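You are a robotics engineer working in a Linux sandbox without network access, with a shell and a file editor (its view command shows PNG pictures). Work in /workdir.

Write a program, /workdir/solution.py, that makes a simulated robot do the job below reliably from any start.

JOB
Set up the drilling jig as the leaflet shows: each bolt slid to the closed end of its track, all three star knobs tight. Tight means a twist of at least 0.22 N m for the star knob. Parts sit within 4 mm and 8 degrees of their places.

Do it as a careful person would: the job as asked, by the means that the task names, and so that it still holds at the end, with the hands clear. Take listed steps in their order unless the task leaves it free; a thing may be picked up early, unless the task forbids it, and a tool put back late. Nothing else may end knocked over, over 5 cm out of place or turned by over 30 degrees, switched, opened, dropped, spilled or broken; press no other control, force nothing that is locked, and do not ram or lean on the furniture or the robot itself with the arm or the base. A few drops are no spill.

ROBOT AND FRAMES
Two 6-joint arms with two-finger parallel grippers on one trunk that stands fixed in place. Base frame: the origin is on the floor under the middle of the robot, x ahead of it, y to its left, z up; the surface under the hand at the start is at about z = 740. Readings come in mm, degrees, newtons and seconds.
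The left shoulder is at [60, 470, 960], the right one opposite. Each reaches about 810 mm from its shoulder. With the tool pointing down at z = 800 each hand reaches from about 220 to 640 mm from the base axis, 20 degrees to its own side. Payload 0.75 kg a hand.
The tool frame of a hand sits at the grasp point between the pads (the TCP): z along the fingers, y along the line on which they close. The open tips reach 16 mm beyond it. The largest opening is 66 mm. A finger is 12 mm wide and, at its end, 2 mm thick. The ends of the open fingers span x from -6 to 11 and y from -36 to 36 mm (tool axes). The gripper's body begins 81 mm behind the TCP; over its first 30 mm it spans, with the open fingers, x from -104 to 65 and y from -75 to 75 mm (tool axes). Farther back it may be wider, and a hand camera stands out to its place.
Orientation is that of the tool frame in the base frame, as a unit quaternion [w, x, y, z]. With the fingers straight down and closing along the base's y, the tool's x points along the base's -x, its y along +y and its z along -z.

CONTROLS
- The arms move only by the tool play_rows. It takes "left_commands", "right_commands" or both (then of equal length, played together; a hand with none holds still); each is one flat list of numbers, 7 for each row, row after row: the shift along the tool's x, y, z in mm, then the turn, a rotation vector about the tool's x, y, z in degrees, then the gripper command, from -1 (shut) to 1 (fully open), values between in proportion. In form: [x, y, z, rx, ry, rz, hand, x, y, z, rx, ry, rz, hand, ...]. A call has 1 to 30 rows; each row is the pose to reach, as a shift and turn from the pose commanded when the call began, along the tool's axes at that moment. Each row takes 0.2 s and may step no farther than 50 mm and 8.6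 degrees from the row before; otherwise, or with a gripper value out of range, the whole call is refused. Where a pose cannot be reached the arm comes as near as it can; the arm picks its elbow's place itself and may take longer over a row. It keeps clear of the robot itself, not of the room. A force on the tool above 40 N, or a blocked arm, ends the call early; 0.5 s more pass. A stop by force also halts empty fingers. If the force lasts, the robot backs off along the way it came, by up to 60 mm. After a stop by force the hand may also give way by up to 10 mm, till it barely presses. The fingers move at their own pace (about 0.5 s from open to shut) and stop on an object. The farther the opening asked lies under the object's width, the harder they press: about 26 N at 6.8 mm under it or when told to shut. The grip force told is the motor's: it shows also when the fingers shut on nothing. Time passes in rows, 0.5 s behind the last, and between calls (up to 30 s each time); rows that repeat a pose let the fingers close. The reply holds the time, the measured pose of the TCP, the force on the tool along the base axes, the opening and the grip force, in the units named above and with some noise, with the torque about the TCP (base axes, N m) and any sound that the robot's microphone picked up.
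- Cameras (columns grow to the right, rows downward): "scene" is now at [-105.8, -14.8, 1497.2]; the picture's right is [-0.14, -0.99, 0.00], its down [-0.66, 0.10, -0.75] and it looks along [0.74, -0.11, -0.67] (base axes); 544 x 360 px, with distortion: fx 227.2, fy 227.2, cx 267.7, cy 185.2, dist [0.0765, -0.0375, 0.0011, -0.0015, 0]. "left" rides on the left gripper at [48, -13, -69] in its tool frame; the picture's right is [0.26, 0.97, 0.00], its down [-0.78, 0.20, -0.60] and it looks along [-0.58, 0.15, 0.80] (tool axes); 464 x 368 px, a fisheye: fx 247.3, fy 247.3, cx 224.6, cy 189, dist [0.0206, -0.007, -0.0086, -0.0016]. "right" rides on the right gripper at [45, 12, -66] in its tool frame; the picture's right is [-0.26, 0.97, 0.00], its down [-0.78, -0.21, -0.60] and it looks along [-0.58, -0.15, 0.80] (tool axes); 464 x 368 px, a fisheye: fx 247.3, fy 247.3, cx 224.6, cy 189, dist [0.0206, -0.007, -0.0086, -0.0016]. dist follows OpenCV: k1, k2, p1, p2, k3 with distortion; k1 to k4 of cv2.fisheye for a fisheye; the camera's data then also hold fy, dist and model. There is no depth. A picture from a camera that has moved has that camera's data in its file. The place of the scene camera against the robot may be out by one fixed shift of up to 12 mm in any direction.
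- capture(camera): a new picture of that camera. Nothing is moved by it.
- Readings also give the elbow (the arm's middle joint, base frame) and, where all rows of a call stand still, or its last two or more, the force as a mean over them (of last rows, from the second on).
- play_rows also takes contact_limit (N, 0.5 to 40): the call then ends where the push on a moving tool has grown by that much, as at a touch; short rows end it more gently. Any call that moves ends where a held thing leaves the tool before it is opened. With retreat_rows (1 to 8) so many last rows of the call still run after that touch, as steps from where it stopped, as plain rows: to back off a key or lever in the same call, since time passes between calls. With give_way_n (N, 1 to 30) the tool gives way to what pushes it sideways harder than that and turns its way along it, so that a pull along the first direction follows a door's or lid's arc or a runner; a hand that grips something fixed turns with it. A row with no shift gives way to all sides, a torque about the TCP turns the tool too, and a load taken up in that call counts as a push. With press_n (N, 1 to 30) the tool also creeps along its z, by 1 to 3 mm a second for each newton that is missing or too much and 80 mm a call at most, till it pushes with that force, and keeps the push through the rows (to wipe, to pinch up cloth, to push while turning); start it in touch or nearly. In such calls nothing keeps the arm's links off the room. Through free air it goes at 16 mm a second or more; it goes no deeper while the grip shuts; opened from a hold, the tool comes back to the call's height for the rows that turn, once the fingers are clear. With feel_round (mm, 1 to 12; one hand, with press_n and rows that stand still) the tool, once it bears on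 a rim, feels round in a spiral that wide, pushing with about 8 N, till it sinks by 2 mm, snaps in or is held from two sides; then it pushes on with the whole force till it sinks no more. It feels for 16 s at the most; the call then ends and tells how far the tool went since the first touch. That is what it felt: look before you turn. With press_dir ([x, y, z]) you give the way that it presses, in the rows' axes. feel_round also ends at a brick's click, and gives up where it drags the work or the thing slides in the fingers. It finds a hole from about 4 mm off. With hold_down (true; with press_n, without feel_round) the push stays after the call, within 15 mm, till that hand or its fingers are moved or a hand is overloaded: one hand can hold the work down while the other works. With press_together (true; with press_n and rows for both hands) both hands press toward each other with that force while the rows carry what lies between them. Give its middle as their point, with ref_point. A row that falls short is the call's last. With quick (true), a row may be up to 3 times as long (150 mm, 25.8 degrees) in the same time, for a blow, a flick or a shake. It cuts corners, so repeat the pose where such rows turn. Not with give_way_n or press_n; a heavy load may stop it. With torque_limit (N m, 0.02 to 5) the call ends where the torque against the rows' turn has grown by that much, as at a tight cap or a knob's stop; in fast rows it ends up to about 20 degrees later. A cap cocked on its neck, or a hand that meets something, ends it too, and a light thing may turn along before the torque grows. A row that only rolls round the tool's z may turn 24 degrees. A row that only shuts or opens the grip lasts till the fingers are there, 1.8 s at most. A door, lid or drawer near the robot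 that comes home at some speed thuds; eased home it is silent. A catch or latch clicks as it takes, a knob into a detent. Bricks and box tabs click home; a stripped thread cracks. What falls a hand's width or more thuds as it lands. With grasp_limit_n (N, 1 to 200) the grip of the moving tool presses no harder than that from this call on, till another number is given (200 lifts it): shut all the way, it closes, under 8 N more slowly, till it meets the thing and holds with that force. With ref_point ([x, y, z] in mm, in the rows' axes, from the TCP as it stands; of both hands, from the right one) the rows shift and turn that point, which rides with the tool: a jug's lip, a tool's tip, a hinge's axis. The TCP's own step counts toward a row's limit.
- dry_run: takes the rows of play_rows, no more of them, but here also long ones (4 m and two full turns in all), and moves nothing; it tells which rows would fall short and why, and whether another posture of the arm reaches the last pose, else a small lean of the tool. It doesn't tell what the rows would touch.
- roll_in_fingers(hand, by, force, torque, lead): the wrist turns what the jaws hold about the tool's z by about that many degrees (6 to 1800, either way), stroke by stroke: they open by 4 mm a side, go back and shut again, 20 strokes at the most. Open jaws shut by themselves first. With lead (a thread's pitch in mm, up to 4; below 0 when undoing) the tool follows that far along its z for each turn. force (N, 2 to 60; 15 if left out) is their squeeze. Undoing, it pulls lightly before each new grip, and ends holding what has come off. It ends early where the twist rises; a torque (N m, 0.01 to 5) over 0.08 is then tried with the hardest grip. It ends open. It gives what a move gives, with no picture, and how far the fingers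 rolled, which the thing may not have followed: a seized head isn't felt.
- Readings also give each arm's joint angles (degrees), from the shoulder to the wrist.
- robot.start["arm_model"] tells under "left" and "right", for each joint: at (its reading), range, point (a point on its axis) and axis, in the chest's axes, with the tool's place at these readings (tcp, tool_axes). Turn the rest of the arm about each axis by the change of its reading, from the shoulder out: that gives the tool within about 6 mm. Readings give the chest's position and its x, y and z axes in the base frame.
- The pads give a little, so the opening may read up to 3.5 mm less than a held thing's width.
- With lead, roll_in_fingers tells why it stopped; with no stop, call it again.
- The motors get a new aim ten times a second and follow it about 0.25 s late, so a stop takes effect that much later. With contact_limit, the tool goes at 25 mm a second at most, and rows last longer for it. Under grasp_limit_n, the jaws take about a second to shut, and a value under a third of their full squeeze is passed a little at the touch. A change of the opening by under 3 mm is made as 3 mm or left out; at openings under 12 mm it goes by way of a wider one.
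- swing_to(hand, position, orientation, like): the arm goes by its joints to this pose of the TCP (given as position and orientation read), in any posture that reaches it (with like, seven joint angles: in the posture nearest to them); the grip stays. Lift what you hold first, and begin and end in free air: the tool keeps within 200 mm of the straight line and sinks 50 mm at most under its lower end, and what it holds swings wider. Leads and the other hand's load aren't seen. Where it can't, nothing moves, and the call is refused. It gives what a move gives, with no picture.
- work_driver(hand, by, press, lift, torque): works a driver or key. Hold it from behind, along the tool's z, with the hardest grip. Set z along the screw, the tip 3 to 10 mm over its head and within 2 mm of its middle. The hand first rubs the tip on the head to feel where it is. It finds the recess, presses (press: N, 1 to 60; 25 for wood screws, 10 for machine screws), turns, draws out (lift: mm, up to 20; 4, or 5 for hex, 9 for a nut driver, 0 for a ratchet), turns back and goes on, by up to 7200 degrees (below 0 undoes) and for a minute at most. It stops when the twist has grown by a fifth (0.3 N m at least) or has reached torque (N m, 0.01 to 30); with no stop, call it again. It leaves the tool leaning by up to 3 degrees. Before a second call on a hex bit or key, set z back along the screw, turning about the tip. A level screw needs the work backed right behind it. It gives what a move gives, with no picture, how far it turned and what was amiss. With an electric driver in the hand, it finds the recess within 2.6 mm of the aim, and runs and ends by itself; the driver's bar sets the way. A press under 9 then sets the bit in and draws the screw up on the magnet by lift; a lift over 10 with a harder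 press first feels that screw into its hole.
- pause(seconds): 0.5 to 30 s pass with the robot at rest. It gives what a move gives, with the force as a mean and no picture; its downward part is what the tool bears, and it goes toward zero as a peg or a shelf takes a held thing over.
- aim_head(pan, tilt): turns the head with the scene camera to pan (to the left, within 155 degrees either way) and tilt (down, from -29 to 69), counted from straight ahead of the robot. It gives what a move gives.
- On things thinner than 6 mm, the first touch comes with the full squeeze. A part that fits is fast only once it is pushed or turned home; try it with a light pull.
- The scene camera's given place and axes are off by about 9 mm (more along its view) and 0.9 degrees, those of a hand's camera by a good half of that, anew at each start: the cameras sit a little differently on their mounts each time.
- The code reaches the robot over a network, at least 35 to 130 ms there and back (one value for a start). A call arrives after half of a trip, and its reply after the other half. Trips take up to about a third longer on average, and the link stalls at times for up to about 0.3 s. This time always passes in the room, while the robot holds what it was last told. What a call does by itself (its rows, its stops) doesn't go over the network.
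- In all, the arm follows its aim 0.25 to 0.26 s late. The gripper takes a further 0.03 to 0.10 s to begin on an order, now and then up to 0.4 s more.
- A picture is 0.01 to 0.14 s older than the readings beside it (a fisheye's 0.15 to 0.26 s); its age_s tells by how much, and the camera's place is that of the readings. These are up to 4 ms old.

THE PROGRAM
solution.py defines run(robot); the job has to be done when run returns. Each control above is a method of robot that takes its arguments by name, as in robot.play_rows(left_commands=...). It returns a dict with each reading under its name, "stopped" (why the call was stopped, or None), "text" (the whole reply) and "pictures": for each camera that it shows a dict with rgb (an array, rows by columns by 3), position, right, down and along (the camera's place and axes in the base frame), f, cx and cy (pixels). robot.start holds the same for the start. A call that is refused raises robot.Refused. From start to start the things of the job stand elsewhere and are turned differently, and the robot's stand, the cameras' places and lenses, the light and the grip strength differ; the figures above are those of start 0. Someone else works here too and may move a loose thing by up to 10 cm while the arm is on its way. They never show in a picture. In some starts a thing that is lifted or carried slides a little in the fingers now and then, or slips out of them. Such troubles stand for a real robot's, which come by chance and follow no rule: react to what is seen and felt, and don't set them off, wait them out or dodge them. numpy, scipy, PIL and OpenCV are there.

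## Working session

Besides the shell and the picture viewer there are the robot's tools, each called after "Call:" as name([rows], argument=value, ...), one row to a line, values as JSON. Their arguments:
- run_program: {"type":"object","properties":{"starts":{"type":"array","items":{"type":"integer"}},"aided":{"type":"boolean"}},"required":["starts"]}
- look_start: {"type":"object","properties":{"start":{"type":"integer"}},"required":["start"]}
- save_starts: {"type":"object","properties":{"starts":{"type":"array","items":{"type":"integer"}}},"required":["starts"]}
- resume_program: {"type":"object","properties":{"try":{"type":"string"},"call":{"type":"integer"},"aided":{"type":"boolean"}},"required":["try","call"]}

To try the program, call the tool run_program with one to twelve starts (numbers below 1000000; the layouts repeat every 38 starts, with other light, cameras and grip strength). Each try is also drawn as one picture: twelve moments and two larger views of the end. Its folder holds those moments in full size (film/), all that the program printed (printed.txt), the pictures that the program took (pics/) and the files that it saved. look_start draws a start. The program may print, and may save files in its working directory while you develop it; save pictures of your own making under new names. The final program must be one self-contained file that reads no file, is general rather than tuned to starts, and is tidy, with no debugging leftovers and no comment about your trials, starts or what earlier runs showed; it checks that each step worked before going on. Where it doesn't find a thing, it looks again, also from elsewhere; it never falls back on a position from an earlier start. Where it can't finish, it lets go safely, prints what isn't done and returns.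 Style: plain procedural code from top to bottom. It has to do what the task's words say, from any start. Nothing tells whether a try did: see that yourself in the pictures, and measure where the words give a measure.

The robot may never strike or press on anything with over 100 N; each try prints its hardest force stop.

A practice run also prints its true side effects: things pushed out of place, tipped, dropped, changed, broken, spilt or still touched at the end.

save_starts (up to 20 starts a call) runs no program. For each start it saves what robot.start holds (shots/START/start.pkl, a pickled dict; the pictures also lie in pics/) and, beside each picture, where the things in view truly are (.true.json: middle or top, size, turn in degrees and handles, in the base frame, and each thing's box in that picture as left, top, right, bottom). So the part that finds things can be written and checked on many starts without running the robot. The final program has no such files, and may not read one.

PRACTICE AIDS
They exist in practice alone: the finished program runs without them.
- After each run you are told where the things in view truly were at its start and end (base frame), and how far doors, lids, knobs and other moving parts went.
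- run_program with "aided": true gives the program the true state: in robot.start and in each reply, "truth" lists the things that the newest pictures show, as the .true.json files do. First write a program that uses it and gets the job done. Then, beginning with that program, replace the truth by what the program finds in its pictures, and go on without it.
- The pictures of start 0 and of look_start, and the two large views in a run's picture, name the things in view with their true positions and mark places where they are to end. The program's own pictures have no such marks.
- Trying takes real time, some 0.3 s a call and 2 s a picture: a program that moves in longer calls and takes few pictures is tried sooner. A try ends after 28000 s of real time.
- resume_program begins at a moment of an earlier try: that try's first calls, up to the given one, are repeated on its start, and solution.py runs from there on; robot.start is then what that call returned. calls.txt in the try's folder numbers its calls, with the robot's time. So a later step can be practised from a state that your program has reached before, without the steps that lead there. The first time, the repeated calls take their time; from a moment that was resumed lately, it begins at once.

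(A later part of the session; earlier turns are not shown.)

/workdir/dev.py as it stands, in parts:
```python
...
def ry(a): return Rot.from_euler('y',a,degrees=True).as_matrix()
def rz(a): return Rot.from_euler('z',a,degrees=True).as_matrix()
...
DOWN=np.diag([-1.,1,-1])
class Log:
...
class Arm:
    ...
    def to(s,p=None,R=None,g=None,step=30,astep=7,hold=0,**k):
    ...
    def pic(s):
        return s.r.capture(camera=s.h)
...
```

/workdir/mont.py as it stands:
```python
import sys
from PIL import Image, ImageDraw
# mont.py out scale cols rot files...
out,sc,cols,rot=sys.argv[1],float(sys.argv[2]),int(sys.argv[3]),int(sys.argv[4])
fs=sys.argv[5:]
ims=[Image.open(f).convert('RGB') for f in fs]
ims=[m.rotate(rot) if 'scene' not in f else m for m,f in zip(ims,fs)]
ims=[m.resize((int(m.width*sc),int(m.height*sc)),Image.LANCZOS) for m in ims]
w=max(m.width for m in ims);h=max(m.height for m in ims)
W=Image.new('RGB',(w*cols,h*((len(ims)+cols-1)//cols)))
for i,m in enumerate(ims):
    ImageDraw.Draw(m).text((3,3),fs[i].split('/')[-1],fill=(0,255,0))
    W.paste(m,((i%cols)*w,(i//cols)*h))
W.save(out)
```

```bash
cd /workdir; cat $(ls -d runs/* | tail -1)/printed.txt | sed 's/, / /g; s/  */ /g; s/T \[.*w//; s/left //'
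```

```text
park right t 3.2 p [ 329.3 -468.7 947.7] err [-0.7 1.3 -2.3] rot [ 0.9 0.3 -0.2] F [6.7 0.8 0.9]  66.0 0.1 q [-0.4 -12.2 0.0 125.5 0.9 67.1 -0.6] 
go t 5.6 p [448.4 128.3 850.9] err [-1.6 -1.7 0.9] rot [0.3 0.4 0.2] F [-8.6 6.0 -0.6]  66.0 0.0 q [41.3 39.6 0.0 70.4 0.0 70.6 0.3] 
pause t 7.2 p [449.1 127.6 851. ] err [-0.9 -2.4 1. ] rot [0.2 0.4 0.1] F [-8.4 6.7 0.2]  66.0 0.0 q [41.3 39.8 0.0 70.0 0.1 70.7 0.2] 
pause t 8.8 p [449.3 127.5 851. ] err [-0.7 -2.5 1. ] rot [0.2 0.4 0.1] F [-8.9 6.7 0.6]  66.0 0.0 q [41.3 39.8 0.0 69.9 0.1 70.7 0.2] 
pause t 10.5 p [449.5 127.5 851.1] err [-0.5 -2.5 1.1] rot [0.2 0.4 0.1] F [-7.9 6.3 -0.4]  66.0 0.0 q [41.3 39.9 0.0 69.9 0.1 70.7 0.2] 
z2 t 11.3 p [449.1 127.8 851.1] err [-0.9 -2.2 -0.9] rot [0.3 0.4 0.1] F [-4.4 3.1 1.4]  66.0 0.0 q [41.3 39.9 0.0 69.9 0.1 70.9 0.2] 
z2 t 12.1 p [450.4 127.2 851.1] err [ 0.4 -2.8 -2.9] rot [0.1 0.2 0.1] F [3.8 -3.3 -1.2]  66.0 0.0 q [41.3 39.9 0.0 69.9 0.1 70.6 0.2] 
z2 t 13.0 p [449.6 127.8 851.1] err [-0.4 -2.2 -4.9] rot [0.3 0.4 0.1] F [3.0 -1.4 -0.7]  66.0 0.0 q [41.3 39.9 0.0 69.9 0.1 70.8 0.2] 
z2 t 13.8 p [449.2 128.2 851.2] err [-0.8 -1.8 -6.8] rot [0.3 0.5 0.1] F [6.1 -5.7 -2.2]  66.0 0.0 q [41.3 39.8 0.0 69.9 0.1 70.9 0.2] 
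z2 t 14.7 p [448.4 128.9 851.4] err [-1.6 -1.1 -8.6] rot [0.5 0.8 0.1] F [4.5 -4.2 -3.3]  66.0 0.1 q [41.2 39.8 0.0 69.9 0.1 71.3 0.2] 
z2 t 15.5 p [447.9 129.4 851.5] err [ -2.1 -0.6 -10.5] rot [0.7 0.8 0.1] F [5.9 -6.0 -3.3]  66.0 0.1 q [41.2 39.8 0.0 69.9 0.1 71.5 0.2] 
z2 t 16.3 p [447.3 129.9 852.9] err [ -2.7 -0.1 -11.1] rot [0.8 1.1 0.1] F [5.0 -3.9 -3.4]  66.0 0.1 q [41.2 39.7 0.0 69.9 0.1 71.8 0.2] 
z2 t 17.1 p [446.7 130.2 853.7] err [ -3.3 0.2 -12.3] rot [0.8 1.2 0.1] F [4.1 -3.6 -4.7]  66.0 0.2 q [41.2 39.6 0.0 69.9 0.1 72.0 0.2] 
z-2 t 17.9 p [446.8 130.2 853.9] err [ -3.2 0.2 -10.1] rot [0.8 1.2 0.1] F [3.6 -2.0 -2.5]  66.0 0.0 q [41.2 39.6 0.0 69.9 0.1 72.0 0.2] 
z-2 t 18.7 p [447.6 129.7 854. ] err [-2.4 -0.3 -8. ] rot [0.7 1. 0.1] F [3.5 -3.7 -1.8]  66.0 0.1 q [41.2 39.5 0.0 69.9 0.1 71.8 0.2] 
z-2 t 19.6 p [448.5 129. 854. ] err [-1.5 -1. -6. ] rot [0.5 0.7 0.1] F [6.5 -5.6 -1.3]  66.0 0.1 q [41.2 39.5 0.0 69.9 0.1 71.5 0.2] 
z-2 t 20.4 p [449.1 128.4 853.8] err [-0.9 -1.6 -4.2] rot [0.3 0.4 0.1] F [7.3 -6.4 -0.7]  66.0 0.1 q [41.2 39.5 0.0 69.9 0.1 71.1 0.2] 
z-2 t 21.2 p [449.5 128.1 853.4] err [-0.5 -1.9 -2.6] rot [0.1 0.3 0.1] F [5.3 -5.3 0.9]  66.0 0.1 q [41.2 39.5 0.0 70.0 0.1 70.8 0.2] 
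z-2 t 22.0 p [449.8 128. 853.1] err [-0.2 -2. -0.9] rot [0.1 0.2 0.1] F [2.7 -3.3 0.4]  66.0 0.1 q [41.2 39.5 0.0 70.1 0.1 70.6 0.2] 
z-2 t 22.8 p [450.2 127.6 852.4] err [ 0.2 -2.4 0.4] rot [-0.1 0. 0.1] F [3.9 -3.8 2.5]  66.0 0.0 q [41.2 39.5 0.0 70.2 0.1 70.3 0.2] 
z-2 t 23.6 p [450.3 127.4 851.7] err [ 0.3 -2.6 1.7] rot [-0.1 -0.1 0.1] F [4.2 -3.2 2.7]  66.0 0.1 q [41.2 39.5 0.0 70.3 0.1 70.0 0.2] 
z-2 t 24.5 p [450.9 126.9 851.6] err [ 0.9 -3.1 3.6] rot [-0.3 -0.2 0.1] F [0.9 -1.3 2.7]  66.0 0.2 q [41.2 39.5 0.0 70.4 0.1 69.8 0.2] 
z-2 t 25.3 p [451.2 126.9 850.6] err [ 1.2 -3.1 4.6] rot [-0.3 -0.2 0.1] F [-1.2 1.0 2.9]  66.0 0.1 q [41.2 39.6 0.0 70.4 0.1 69.7 0.2] 
z-2 t 26.1 p [451.1 126.8 849.1] err [ 1.1 -3.2 5.1] rot [-0.4 -0.3 0.1] F [1.0 -1.2 3.4]  66.0 0.1 q [41.2 39.6 0.0 70.7 0.1 69.2 0.2] 
z-2 t 27.0 p [451.2 126.9 848.1] err [ 1.2 -3.1 6.1] rot [-0.5 -0.4 0.1] F [0.3 -0.2 3.1]  66.0 0.1 q [41.2 39.7 0.0 70.7 0.1 69.0 0.2] 
z2 t 27.8 p [451.1 127. 847.9] err [ 1.1 -3. 3.9] rot [-0.4 -0.3 0.1] F [-0.6 0.3 2.6]  66.0 0.1 q [41.2 39.8 0.0 70.7 0.1 69.0 0.2] 
z2 t 28.6 p [450.4 127.5 847.7] err [ 0.4 -2.5 1.7] rot [-0.1 -0.1 0.1] F [0.4 -0.2 0.1]  66.0 0.0 q [41.2 39.8 0.0 70.8 0.1 69.3 0.2] 
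z2 t 29.4 p [449.8 128.1 847.6] err [-0.2 -1.9 -0.4] rot [-0.1 0. 0.1] F [0.7 -1.4 0.1]  66.0 0.2 q [41.2 39.8 0.0 70.8 0.1 69.5 0.2] 
z2 t 30.2 p [448.7 128.9 847.6] err [-1.3 -1.1 -2.4] rot [0.2 0.4 0.1] F [-1.3 1.1 -1.1]  66.0 0.0 q [41.2 39.8 0.0 70.8 0.1 69.9 0.2] 
rad2 t 31.1 p [448.4 129.2 847.9] err [-3.1 0.5 -2.1] rot [0.3 0.4 0.2] F [-7.4 6.3 -0.5]  66.0 0.1 q [41.2 39.8 0.0 70.7 0.1 70.1 0.2] 
rad2 t 31.9 p [450.4 127.5 850.3] err [-2.6 0.1 0.3] rot [0.1 0.2 0.2] F [-8.6 8.0 0.7]  66.0 0.1 q [41.2 39.8 0.0 70.1 0.1 70.3 0.2] 
rad2 t 32.7 p [451.9 126.5 850.9] err [-2.6 0.4 0.9] rot [-0.1 0.1 0.2] F [-9.2 7.8 1.2]  66.0 0.0 q [41.2 40.1 0.0 69.4 0.1 70.7 0.2] 
rad2 t 33.5 p [453.7 125. 850.6] err [-2.3 0.3 0.6] rot [0.1 0.2 0.2] F [-8.3 7.6 1.4]  66.0 0.1 q [41.2 40.7 0.0 68.5 0.1 71.0 0.2] 
rad2 t 34.4 p [455.5 123.5 851. ] err [-2. 0.1 1. ] rot [0.1 0.2 0.2] F [-9.6 8.2 -0.8]  66.0 0.1 q [41.2 41.2 0.0 67.4 0.1 71.6 0.2] 
rad2 t 35.2 p [456.7 122. 851.1] err [-2.3 -0.1 1.1] rot [0.1 0.2 0.2] F [-8.9 8.1 1.2]  66.0 0.0 q [41.2 41.6 0.0 66.7 0.1 72.0 0.2] 
rad2 t 36.0 p [458.6 120.7 851.6] err [-2. -0.1 1.6] rot [-0.1 0.1 0.2] F [-9.4 8.4 0.5]  66.0 0.1 q [41.2 42.0 0.0 65.9 0.1 72.3 0.2] 
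rad2 t 36.9 p [460.2 119.3 850.3] err [-1.9 -0.2 0.3] rot [0.1 0.2 0.2] F [-10.1 8.2 1.0]  66.0 0.0 q [41.2 42.6 0.0 65.0 0.1 72.7 0.2] 
rad-2 t 37.7 p [460.3 119.2 850.3] err [-0.3 -1.6 0.3] rot [0.1 0.2 0.2] F [-0.2 -1.0 0.9]  66.0 0.1 q [41.2 42.6 0.0 64.9 0.1 72.7 0.2] 
rad-2 t 38.5 p [459.1 120.2 847.1] err [ 0.1 -1.9 -2.9] rot [0.1 0.3 0.2] F [5.7 -6.2 -1.0]  66.0 0.1 q [41.2 42.6 0.0 65.6 0.1 72.2 0.2] 
rad-2 t 39.3 p [456.4 122.9 842. ] err [-1.1 -0.5 -8. ] rot [0.5 0.8 0.2] F [8.2 -9.0 -1.2]  66.0 0.0 q [41.2 42.6 0.0 66.6 0.1 71.7 0.2] 
rad-2 t 40.1 p [454.5 124.4 841. ] err [-1.5 -0.3 -9. ] rot [0.6 0.9 0.2] F [10.6 -10.2 -1.8]  66.0 0.0 q [41.2 42.3 0.0 67.5 0.1 71.4 0.2] 
rad-2 t 41.0 p [453.8 125.4 841.1] err [-0.7 -0.7 -8.9] rot [0.5 0.8 0.2] F [10.8 -10.2 -3.0]  66.0 0.0 q [41.2 42.0 0.0 68.0 0.1 71.1 0.2] 
rad-2 t 41.8 p [451.4 127.2 841.2] err [-1.6 -0.2 -8.8] rot [0.7 0.8 0.2] F [10.1 -9.8 -1.6]  66.0 0.1 q [41.2 41.4 0.0 69.1 0.1 70.6 0.1] 
rad-2 t 42.6 p [450.7 128. 841.1] err [-0.8 -0.7 -8.9] rot [0.5 0.8 0.2] F [9.8 -10.0 -2.0]  66.0 0.0 q [41.2 41.1 0.0 69.6 0.1 70.4 0.1] 
rad-2 t 43.5 p [448.5 129.4 841.8] err [-1.5 -0.6 -8.2] rot [0.7 0.8 0.2] F [10.1 -9.1 -2.5]  66.0 0.1 q [41.2 40.6 0.0 70.4 0.1 70.1 0.1] 
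rad-2 t 44.3 p [447.3 130.8 841.8] err [-1.2 -0.5 -8.2] rot [0.5 0.8 0.2] F [10.1 -8.9 -1.0]  66.0 0.1 q [41.2 40.2 0.0 71.2 0.1 69.7 0.1] 
rad-2 t 45.1 p [445.9 131.9 841.6] err [-1.1 -0.7 -8.4] rot [0.5 0.8 0.2] F [9.6 -9.2 -2.5]  66.0 0.0 q [41.2 39.8 0.0 71.9 0.1 69.4 0.1] 
rad-2 t 45.9 p [444.4 133.2 841.3] err [-1.1 -0.7 -8.7] rot [0.5 0.8 0.2] F [9.2 -9.5 -2.8]  66.0 0.1 q [41.2 39.5 0.0 72.5 0.1 69.0 0.1] 
rad-2 t 46.7 p [443.4 134.3 841.4] err [-0.6 -1. -8.6] rot [0.5 0.8 0.2] F [9.6 -8.4 -2.0]  66.0 0.1 q [41.2 39.2 0.0 73.2 0.1 68.7 0.1] 
rad2 t 47.6 p [443.1 134.7 841.5] err [-2.4 0.8 -8.5] rot [0.7 0.8 0.2] F [-0.7 -0.5 -2.5]  66.0 0.1 q [41.2 39.1 0.0 73.2 0.1 68.8 0.1] 
rad2 t 48.4 p [444.2 133.6 843.8] err [-2.8 1. -6.2] rot [0.5 0.8 0.2] F [-4.1 3.2 -1.8]  66.0 0.1 q [41.2 39.1 0.0 72.7 0.1 69.1 0.1] 
rad2 t 49.2 p [445.9 132. 847.2] err [-2.6 0.7 -2.8] rot [0.3 0.5 0.2] F [-5.7 4.4 -0.9]  66.0 0.2 q [41.2 39.1 0.0 72.1 0.1 69.5 0.1] 
rad2 t 50.0 p [448.2 129.8 851. ] err [-1.8 -0.2 1. ] rot [0.1 0.2 0.2] F [-9.5 8.0 0.1]  66.0 0.1 q [41.2 39.2 0.0 71.2 0.1 69.9 0.1] 
tan2 t 50.9 p [448.3 129.8 850.9] err [-3. -1.7 0.9] rot [0.1 0.2 0.1] F [-4.9 3.9 1.9]  66.0 0.0 q [41.2 39.2 0.0 71.1 0.1 69.9 0.1] 
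tan2 t 51.7 p [449.7 131.1 850.9] err [-2.9 -1.9 0.9] rot [0.1 0.2 0.1] F [-7.9 5.3 1.1]  66.0 0.0 q [41.0 39.2 0.0 71.1 0.1 69.9 -0.2] 
tan2 t 52.5 p [450.9 132.4 850.9] err [-3. -2.1 0.9] rot [0.1 0.2 0.1] F [-8.6 5.6 0.7]  66.0 0.0 q [40.8 39.2 0.0 71.1 0.1 69.9 -0.4] 
tan2 t 53.3 p [452.9 134.5 850.9] err [-2.4 -1.5 0.9] rot [-0.1 0.1 0.1] F [-5.4 3.7 1.2]  66.0 0.1 q [40.5 39.2 0.0 71.1 0.1 69.9 -0.7] 
tan2 t 54.2 p [453.4 135.5 850.9] err [-3.2 -2. 0.9] rot [-0.1 0.1 0.1] F [-7.8 6.9 0.5]  66.0 0.1 q [40.3 39.2 0.0 71.1 0.1 69.9 -0.8] 
tan2 t 55.0 p [455.2 137. 850.6] err [-2.7 -2. 0.6] rot [-0.1 0.1 0.1] F [-4.7 3.8 1.6]  66.0 0.0 q [40.1 39.3 0.0 71.1 0.1 69.8 -1.0] 
tan2 t 55.8 p [456.8 138.9 850.3] err [-2.4 -1.7 0.3] rot [-0.1 0.1 0.1] F [-5.6 5.1 1.4]  66.0 0.0 q [39.8 39.3 0.0 71.1 0.1 69.8 -1.3] 
tan2 t 56.6 p [457.9 139.9 850.4] err [-2.6 -2.2 0.4] rot [-0.1 0.1 0.1] F [-4.8 3.3 1.4]  66.0 0.0 q [39.6 39.3 0.0 71.0 0.1 69.8 -1.4] 
tan-2 t 57.5 p [458.1 140. 850.4] err [-1.1 -0.6 0.4] rot [-0.1 0.1 0.1] F [-5.2 4.5 0.1]  66.0 0.1 q [39.6 39.3 0.0 71.0 0.1 69.8 -1.5] 
tan-2 t 58.4 p [458. 140. 850.4] err [0.1 1. 0.4] rot [-0.1 0.1 0.1] F [-2.1 2.2 0.2]  66.0 0.1 q [39.6 39.3 0.0 71.0 0.1 69.8 -1.5] 
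tan-2 t 59.2 p [457.9 140. 850.4] err [1.3 2.5 0.4] rot [-0.1 0.1 0.1] F [-4.1 4.5 0.3]  66.0 0.2 q [39.6 39.3 0.0 71.0 0.1 69.8 -1.4] 
tan-2 t 60.0 p [456.3 137.9 850.3] err [1. 1.9 0.3] rot [-0.1 0.1 0.1] F [-5.2 4.3 0.2]  66.0 0.0 q [39.9 39.3 0.0 71.0 0.1 69.8 -1.1] 
tan-2 t 60.8 p [454.7 135.8 850.4] err [0.8 1.3 0.4] rot [-0.1 0.1 0.1] F [-5.1 5.6 0.7]  66.0 0.0 q [40.2 39.4 0.0 71.0 0.1 69.9 -0.9] 
tan-2 t 61.7 p [453.5 134.4 850.4] err [0.9 1.4 0.4] rot [-0.1 0.1 0.1] F [-2.5 2.9 0.7]  66.0 0.1 q [40.4 39.4 0.0 70.9 0.1 69.9 -0.7] 
tan-2 t 62.5 p [451.8 132.3 850.2] err [0.5 0.8 0.2] rot [-0.1 0.1 0.1] F [-3.0 3.7 0.9]  66.0 0.1 q [40.7 39.4 0.0 70.9 0.1 69.9 -0.4] 
tan-2 t 63.3 p [450.7 131.3 850.1] err [0.7 1.3 0.1] rot [-0.1 0.1 0.1] F [-2.0 1.6 0.2]  66.0 0.1 q [40.9 39.4 0.0 70.9 0.1 69.9 -0.2] 
tan-2 t 64.1 p [449.9 130.1 850.4] err [1.2 1.6 0.4] rot [-0.1 0.1 0.1] F [-1.2 2.2 1.6]  66.0 0.2 q [41.0 39.4 0.0 70.9 0.1 69.9 0.0] 
tan-2 t 65.0 p [448.1 128.3 850.3] err [0.7 1.3 0.3] rot [-0.1 0.1 0.1] F [-5.3 5.6 0.6]  66.0 0.0 q [41.3 39.4 0.0 70.9 0.1 69.9 0.3] 
tan-2 t 65.8 p [446.7 126.7 850.2] err [0.6 1.2 0.2] rot [-0.1 0.1 0.1] F [-5.4 5.3 0.8]  66.0 0.2 q [41.6 39.4 0.0 70.9 0.1 69.9 0.5] 
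tan-2 t 66.6 p [444.9 125.1 850.1] err [0.2 1.1 0.1] rot [0.1 0.3 0.1] F [-4.8 5.4 -0.1]  66.0 0.1 q [41.8 39.4 0.0 70.9 0.1 70.0 0.8] 
tan2 t 67.4 p [444.9 125. 850.2] err [-1.2 -0.5 0.2] rot [0.1 0.3 0.1] F [-3.1 3.3 0.6]  66.0 0.0 q [41.8 39.4 0.0 70.9 0.1 70.0 0.8] 
tan2 t 68.2 p [445. 124.9 850.2] err [-2.4 -2.1 0.2] rot [0.1 0.2 0.1] F [-6.4 5.1 0.3]  66.0 0.0 q [41.8 39.4 0.0 70.9 0.1 70.0 0.8] 
tan2 t 69.1 p [446.4 126.5 850.3] err [-2.3 -2. 0.3] rot [0.1 0.2 0.1] F [-4.0 2.8 1.8]  66.0 0.1 q [41.6 39.4 0.0 70.8 0.1 70.0 0.5] 
tan2 t 70.0 p [447.6 127.4 850.2] err [-2.4 -2.6 0.2] rot [0.1 0.2 0.1] F [-3.1 1.0 0.6]  66.0 0.2 q [41.4 39.4 0.0 70.8 0.1 70.0 0.4] 
```

```bash
cd /workdir; cat > solution.py <<'E'
import sys; sys.path.insert(0,'/workdir')
from dev import *
def run(robot):
    robot=Log(robot)
    L=Arm(robot,'left'); Rr=Arm(robot,'right')
    def view(A,p,R,hold=1):
        A.to(p,R,hold=hold); r=A.pic(); print(A.h,p,np.array(r[A.h+'_position']))
    # left arm: knobs and bolts
    view(L,[470,330,900],DOWN)
    view(L,[400,345,830],DOWN)
    view(L,[360,340,790],ry(-45)@DOWN)
    view(L,[440,385,815],ry(-20)@DOWN)
    view(L,[500,395,815],DOWN)
    view(L,[440,290,815],DOWN)
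    L.to([400,250,850])
    view(L,[400,180,800],ry(-45)@DOWN)
    view(L,[440,180,775],ry(-55)@DOWN)
    view(L,[440,180,810],ry(-20)@DOWN)
    view(L,[480,160,820],rz(-30)@DOWN)
    view(L,[500,80,800],rz(-40)@ry(-20)@DOWN)
    view(L,[470,90,900],rz(-30)@ry(-10)@DOWN)
    view(L,[430,100,1000],rz(-10)@ry(0)@DOWN)
    view(L,[600,170,800],rz(-30)@ry(-20)@DOWN)
    L.to([500,300,900],DOWN); L.to([330,470,950],DOWN)
    # right arm: fence, stop, insert
    view(Rr,[420,-260,1000],DOWN)
    view(Rr,[420,-380,800],DOWN)
    view(Rr,[400,-380,775],ry(-45)@DOWN)
    view(Rr,[490,-296,820],DOWN)
    view(Rr,[465,-296,790],ry(-45)@DOWN)
    Rr.to([500,-330,850],rz(45)@DOWN)
    view(Rr,[516,-330,805],rz(80)@ry(-20)@DOWN)
    Rr.to([516,-330,850],rz(0)@DOWN)
    view(Rr,[516,-275,820],rz(-80)@ry(-10)@DOWN)
    Rr.to([516,-275,850],rz(0)@DOWN)
    view(Rr,[560,-280,830],rz(0)@DOWN)
    view(Rr,[540,-170,820],rz(20)@ry(-10)@DOWN)
    view(Rr,[440,-170,900],rz(20)@ry(0)@DOWN)
    view(Rr,[380,-170,820],rz(10)@ry(0)@DOWN)
    Rr.to([320,-160,830],ry(-45)@DOWN)
    view(Rr,[330,-160,790],ry(-45)@DOWN)
    robot.aim_head(pan=0,tilt=50)
    robot.capture(camera='scene')
E
```

```text
(no output)
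```

Call:
run_program(starts=[1], aided=true)

```text
start 1: the program crashed; ended at 2 s after 2 calls; force stops 0; side effects: none; picture: runs/006_start1/film.png
truly, at the start (base frame, mm): jig base middle [555.0, 80.0, 753.0], turned -90.0 degrees; backing insert middle [445.0, -380.0, 745.0], turned 4.0 degrees; jig fence middle [500.0, -169.0, 765.0], turned 180.0 degrees; fence stop middle [516.0, -296.0, 760.0], turned 159.0 degrees; track bolt middle [411.0, 339.0, 769.0], turned -32.0 degrees; track bolt middle [456.0, 385.0, 769.0], turned 44.0 degrees; track bolt middle [590.0, 322.0, 769.0], turned -90.0 degrees; star knob middle [442.0, 292.0, 767.0], turned 83.0 degrees; star knob middle [515.0, 398.0, 767.0], turned 90.0 degrees; star knob middle [574.0, 396.0, 767.0], turned 67.0 degrees; knob board middle [515.0, 360.0, 744.0], turned -90.0 degrees
truly, at the end (base frame, mm): jig base middle [555.0, 80.0, 753.0], turned -90.0 degrees; backing insert middle [445.0, -380.0, 745.0], turned 4.0 degrees; jig fence middle [500.0, -169.0, 765.0], turned 180.0 degrees; fence stop middle [516.0, -296.0, 760.0], turned 159.0 degrees; track bolt middle [411.0, 339.0, 769.0], turned -32.0 degrees; track bolt middle [456.0, 385.0, 769.0], turned 44.0 degrees; track bolt middle [590.0, 322.0, 769.0], turned -90.0 degrees; star knob middle [442.0, 292.0, 767.0], turned 83.0 degrees; star knob middle [515.0, 398.0, 767.0], turned 90.0 degrees; star knob middle [574.0, 396.0, 767.0], turned 67.0 degrees; knob board middle [515.0, 360.0, 744.0], turned -90.0 degrees; leaflet middle [817.0, 155.0, 873.0], turned -87.0 degrees
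Traceback (most recent call last):
  File "solution.py", line 9, in run
    view(L,[470,330,900],DOWN)
    ~~~~^^^^^^^^^^^^^^^^^^^^^^
  File "solution.py", line 7, in view
    A.to(p,R,hold=hold); r=A.pic(); print(A.h,p,np.array(r[A.h+'_position']))
                                                         ~^^^^^^^^^^^^^^^^^
KeyError: 'left_position'
```

```bash
cd /workdir; D=$(ls -d runs/* | tail -1); echo $D; ls $D/pics/*.png | xargs -n1 basename | tr '\n' ' '; F=($(ls $D/pics/*_left.png | tail -n +2)); python3 mont.py tmp/a.png 1.3 3 180 ${F[@]:0:9}; python3 mont.py tmp/b.png 1.3 3 180 ${F[@]:9:9}
```

```text
runs/006_start1
000_left.png 000_right.png 000_scene.png 002_left.png Traceback (most recent call last):
  File "/workdir/mont.py", line 9, in <module>
    w=max(m.width for m in ims);h=max(m.height for m in ims)
ValueError: max() iterable argument is empty
```

View /workdir/tmp/a.png

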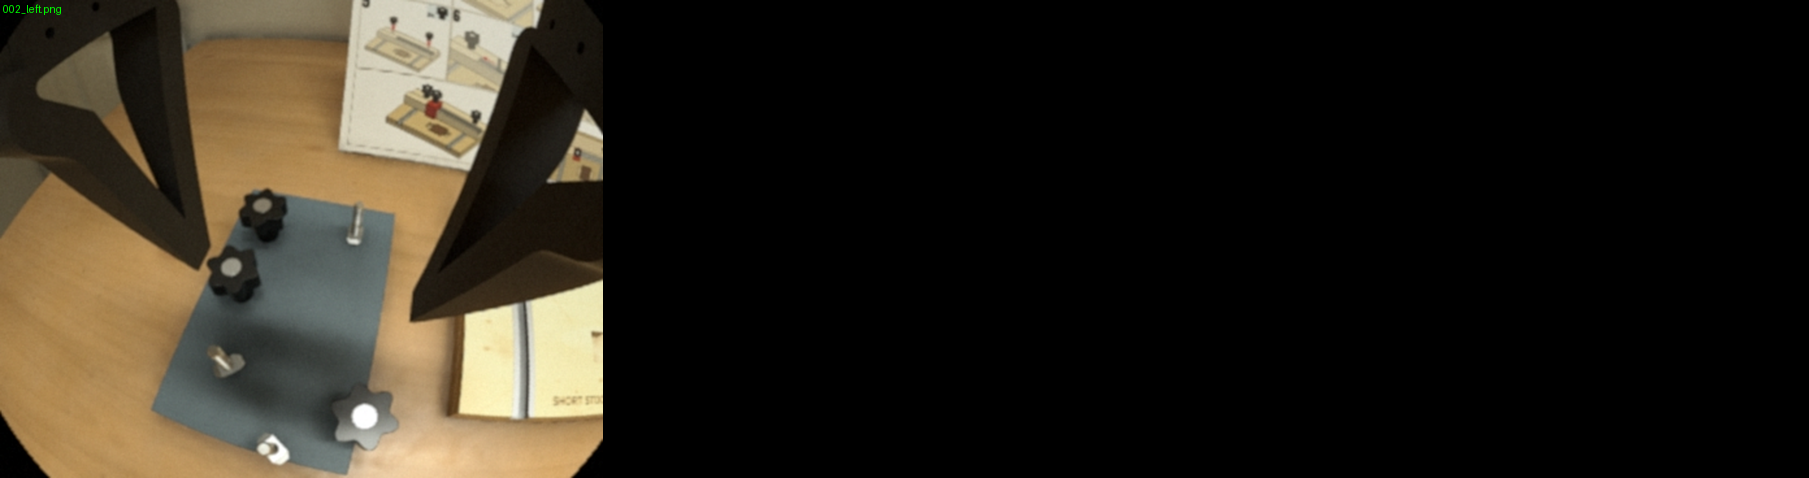

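```bash
cd /workdir; sed -i "s/print(A.h,p,np.array(r\[A.h+'_position'\]))/A.last['stopped'] and A.show()/" solution.py
```

```text
(no output)
```

Call:
run_program(starts=[1], aided=true)

```text
start 1: the program ran to its end; ended at 74 s after 61 calls; force stops 0; side effects: none; picture: runs/007_start1/film.png
truly, at the start (base frame, mm): jig base middle [555.0, 80.0, 753.0], turned -90.0 degrees; backing insert middle [445.0, -380.0, 745.0], turned 4.0 degrees; jig fence middle [500.0, -169.0, 765.0], turned 180.0 degrees; fence stop middle [516.0, -296.0, 760.0], turned 159.0 degrees; track bolt middle [411.0, 339.0, 769.0], turned -32.0 degrees; track bolt middle [456.0, 385.0, 769.0], turned 44.0 degrees; track bolt middle [590.0, 322.0, 769.0], turned -90.0 degrees; star knob middle [442.0, 292.0, 767.0], turned 83.0 degrees; star knob middle [515.0, 398.0, 767.0], turned 90.0 degrees; star knob middle [574.0, 396.0, 767.0], turned 67.0 degrees; knob board middle [515.0, 360.0, 744.0], turned -90.0 degrees
truly, at the end (base frame, mm): jig base middle [555.0, 80.0, 753.0], turned -90.0 degrees; backing insert middle [445.0, -380.0, 745.0], turned 4.0 degrees; jig fence middle [500.0, -169.0, 765.0], turned 180.0 degrees; fence stop middle [516.0, -296.0, 760.0], turned 159.0 degrees; track bolt middle [411.0, 339.0, 769.0], turned -32.0 degrees; track bolt middle [456.0, 385.0, 769.0], turned 44.0 degrees; track bolt middle [590.0, 322.0, 769.0], turned -90.0 degrees; star knob middle [442.0, 292.0, 767.0], turned 83.0 degrees; star knob middle [515.0, 398.0, 767.0], turned 90.0 degrees; star knob middle [574.0, 396.0, 767.0], turned 67.0 degrees; fence board middle [500.0, -220.0, 761.0], turned -90.0 degrees; knob board middle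 [515.0, 360.0, 744.0], turned -90.0 degrees
```

```bash
cd /workdir; D=$(ls -d runs/* | tail -1); echo $D; F=($(ls $D/pics/*_left.png | tail -n +3)); python3 mont.py tmp/a.png 1.3 3 180 ${F[@]:0:9}; python3 mont.py tmp/b.png 1.3 3 180 ${F[@]:9:9} $D/pics/0[1-9]*_scene.png;F=($(ls $D/pics/*_right.png | tail -n +2)); python3 mont.py tmp/c.png 1.3 3 180 ${F[@]:0:12}
```

```text
runs/007_start1
```

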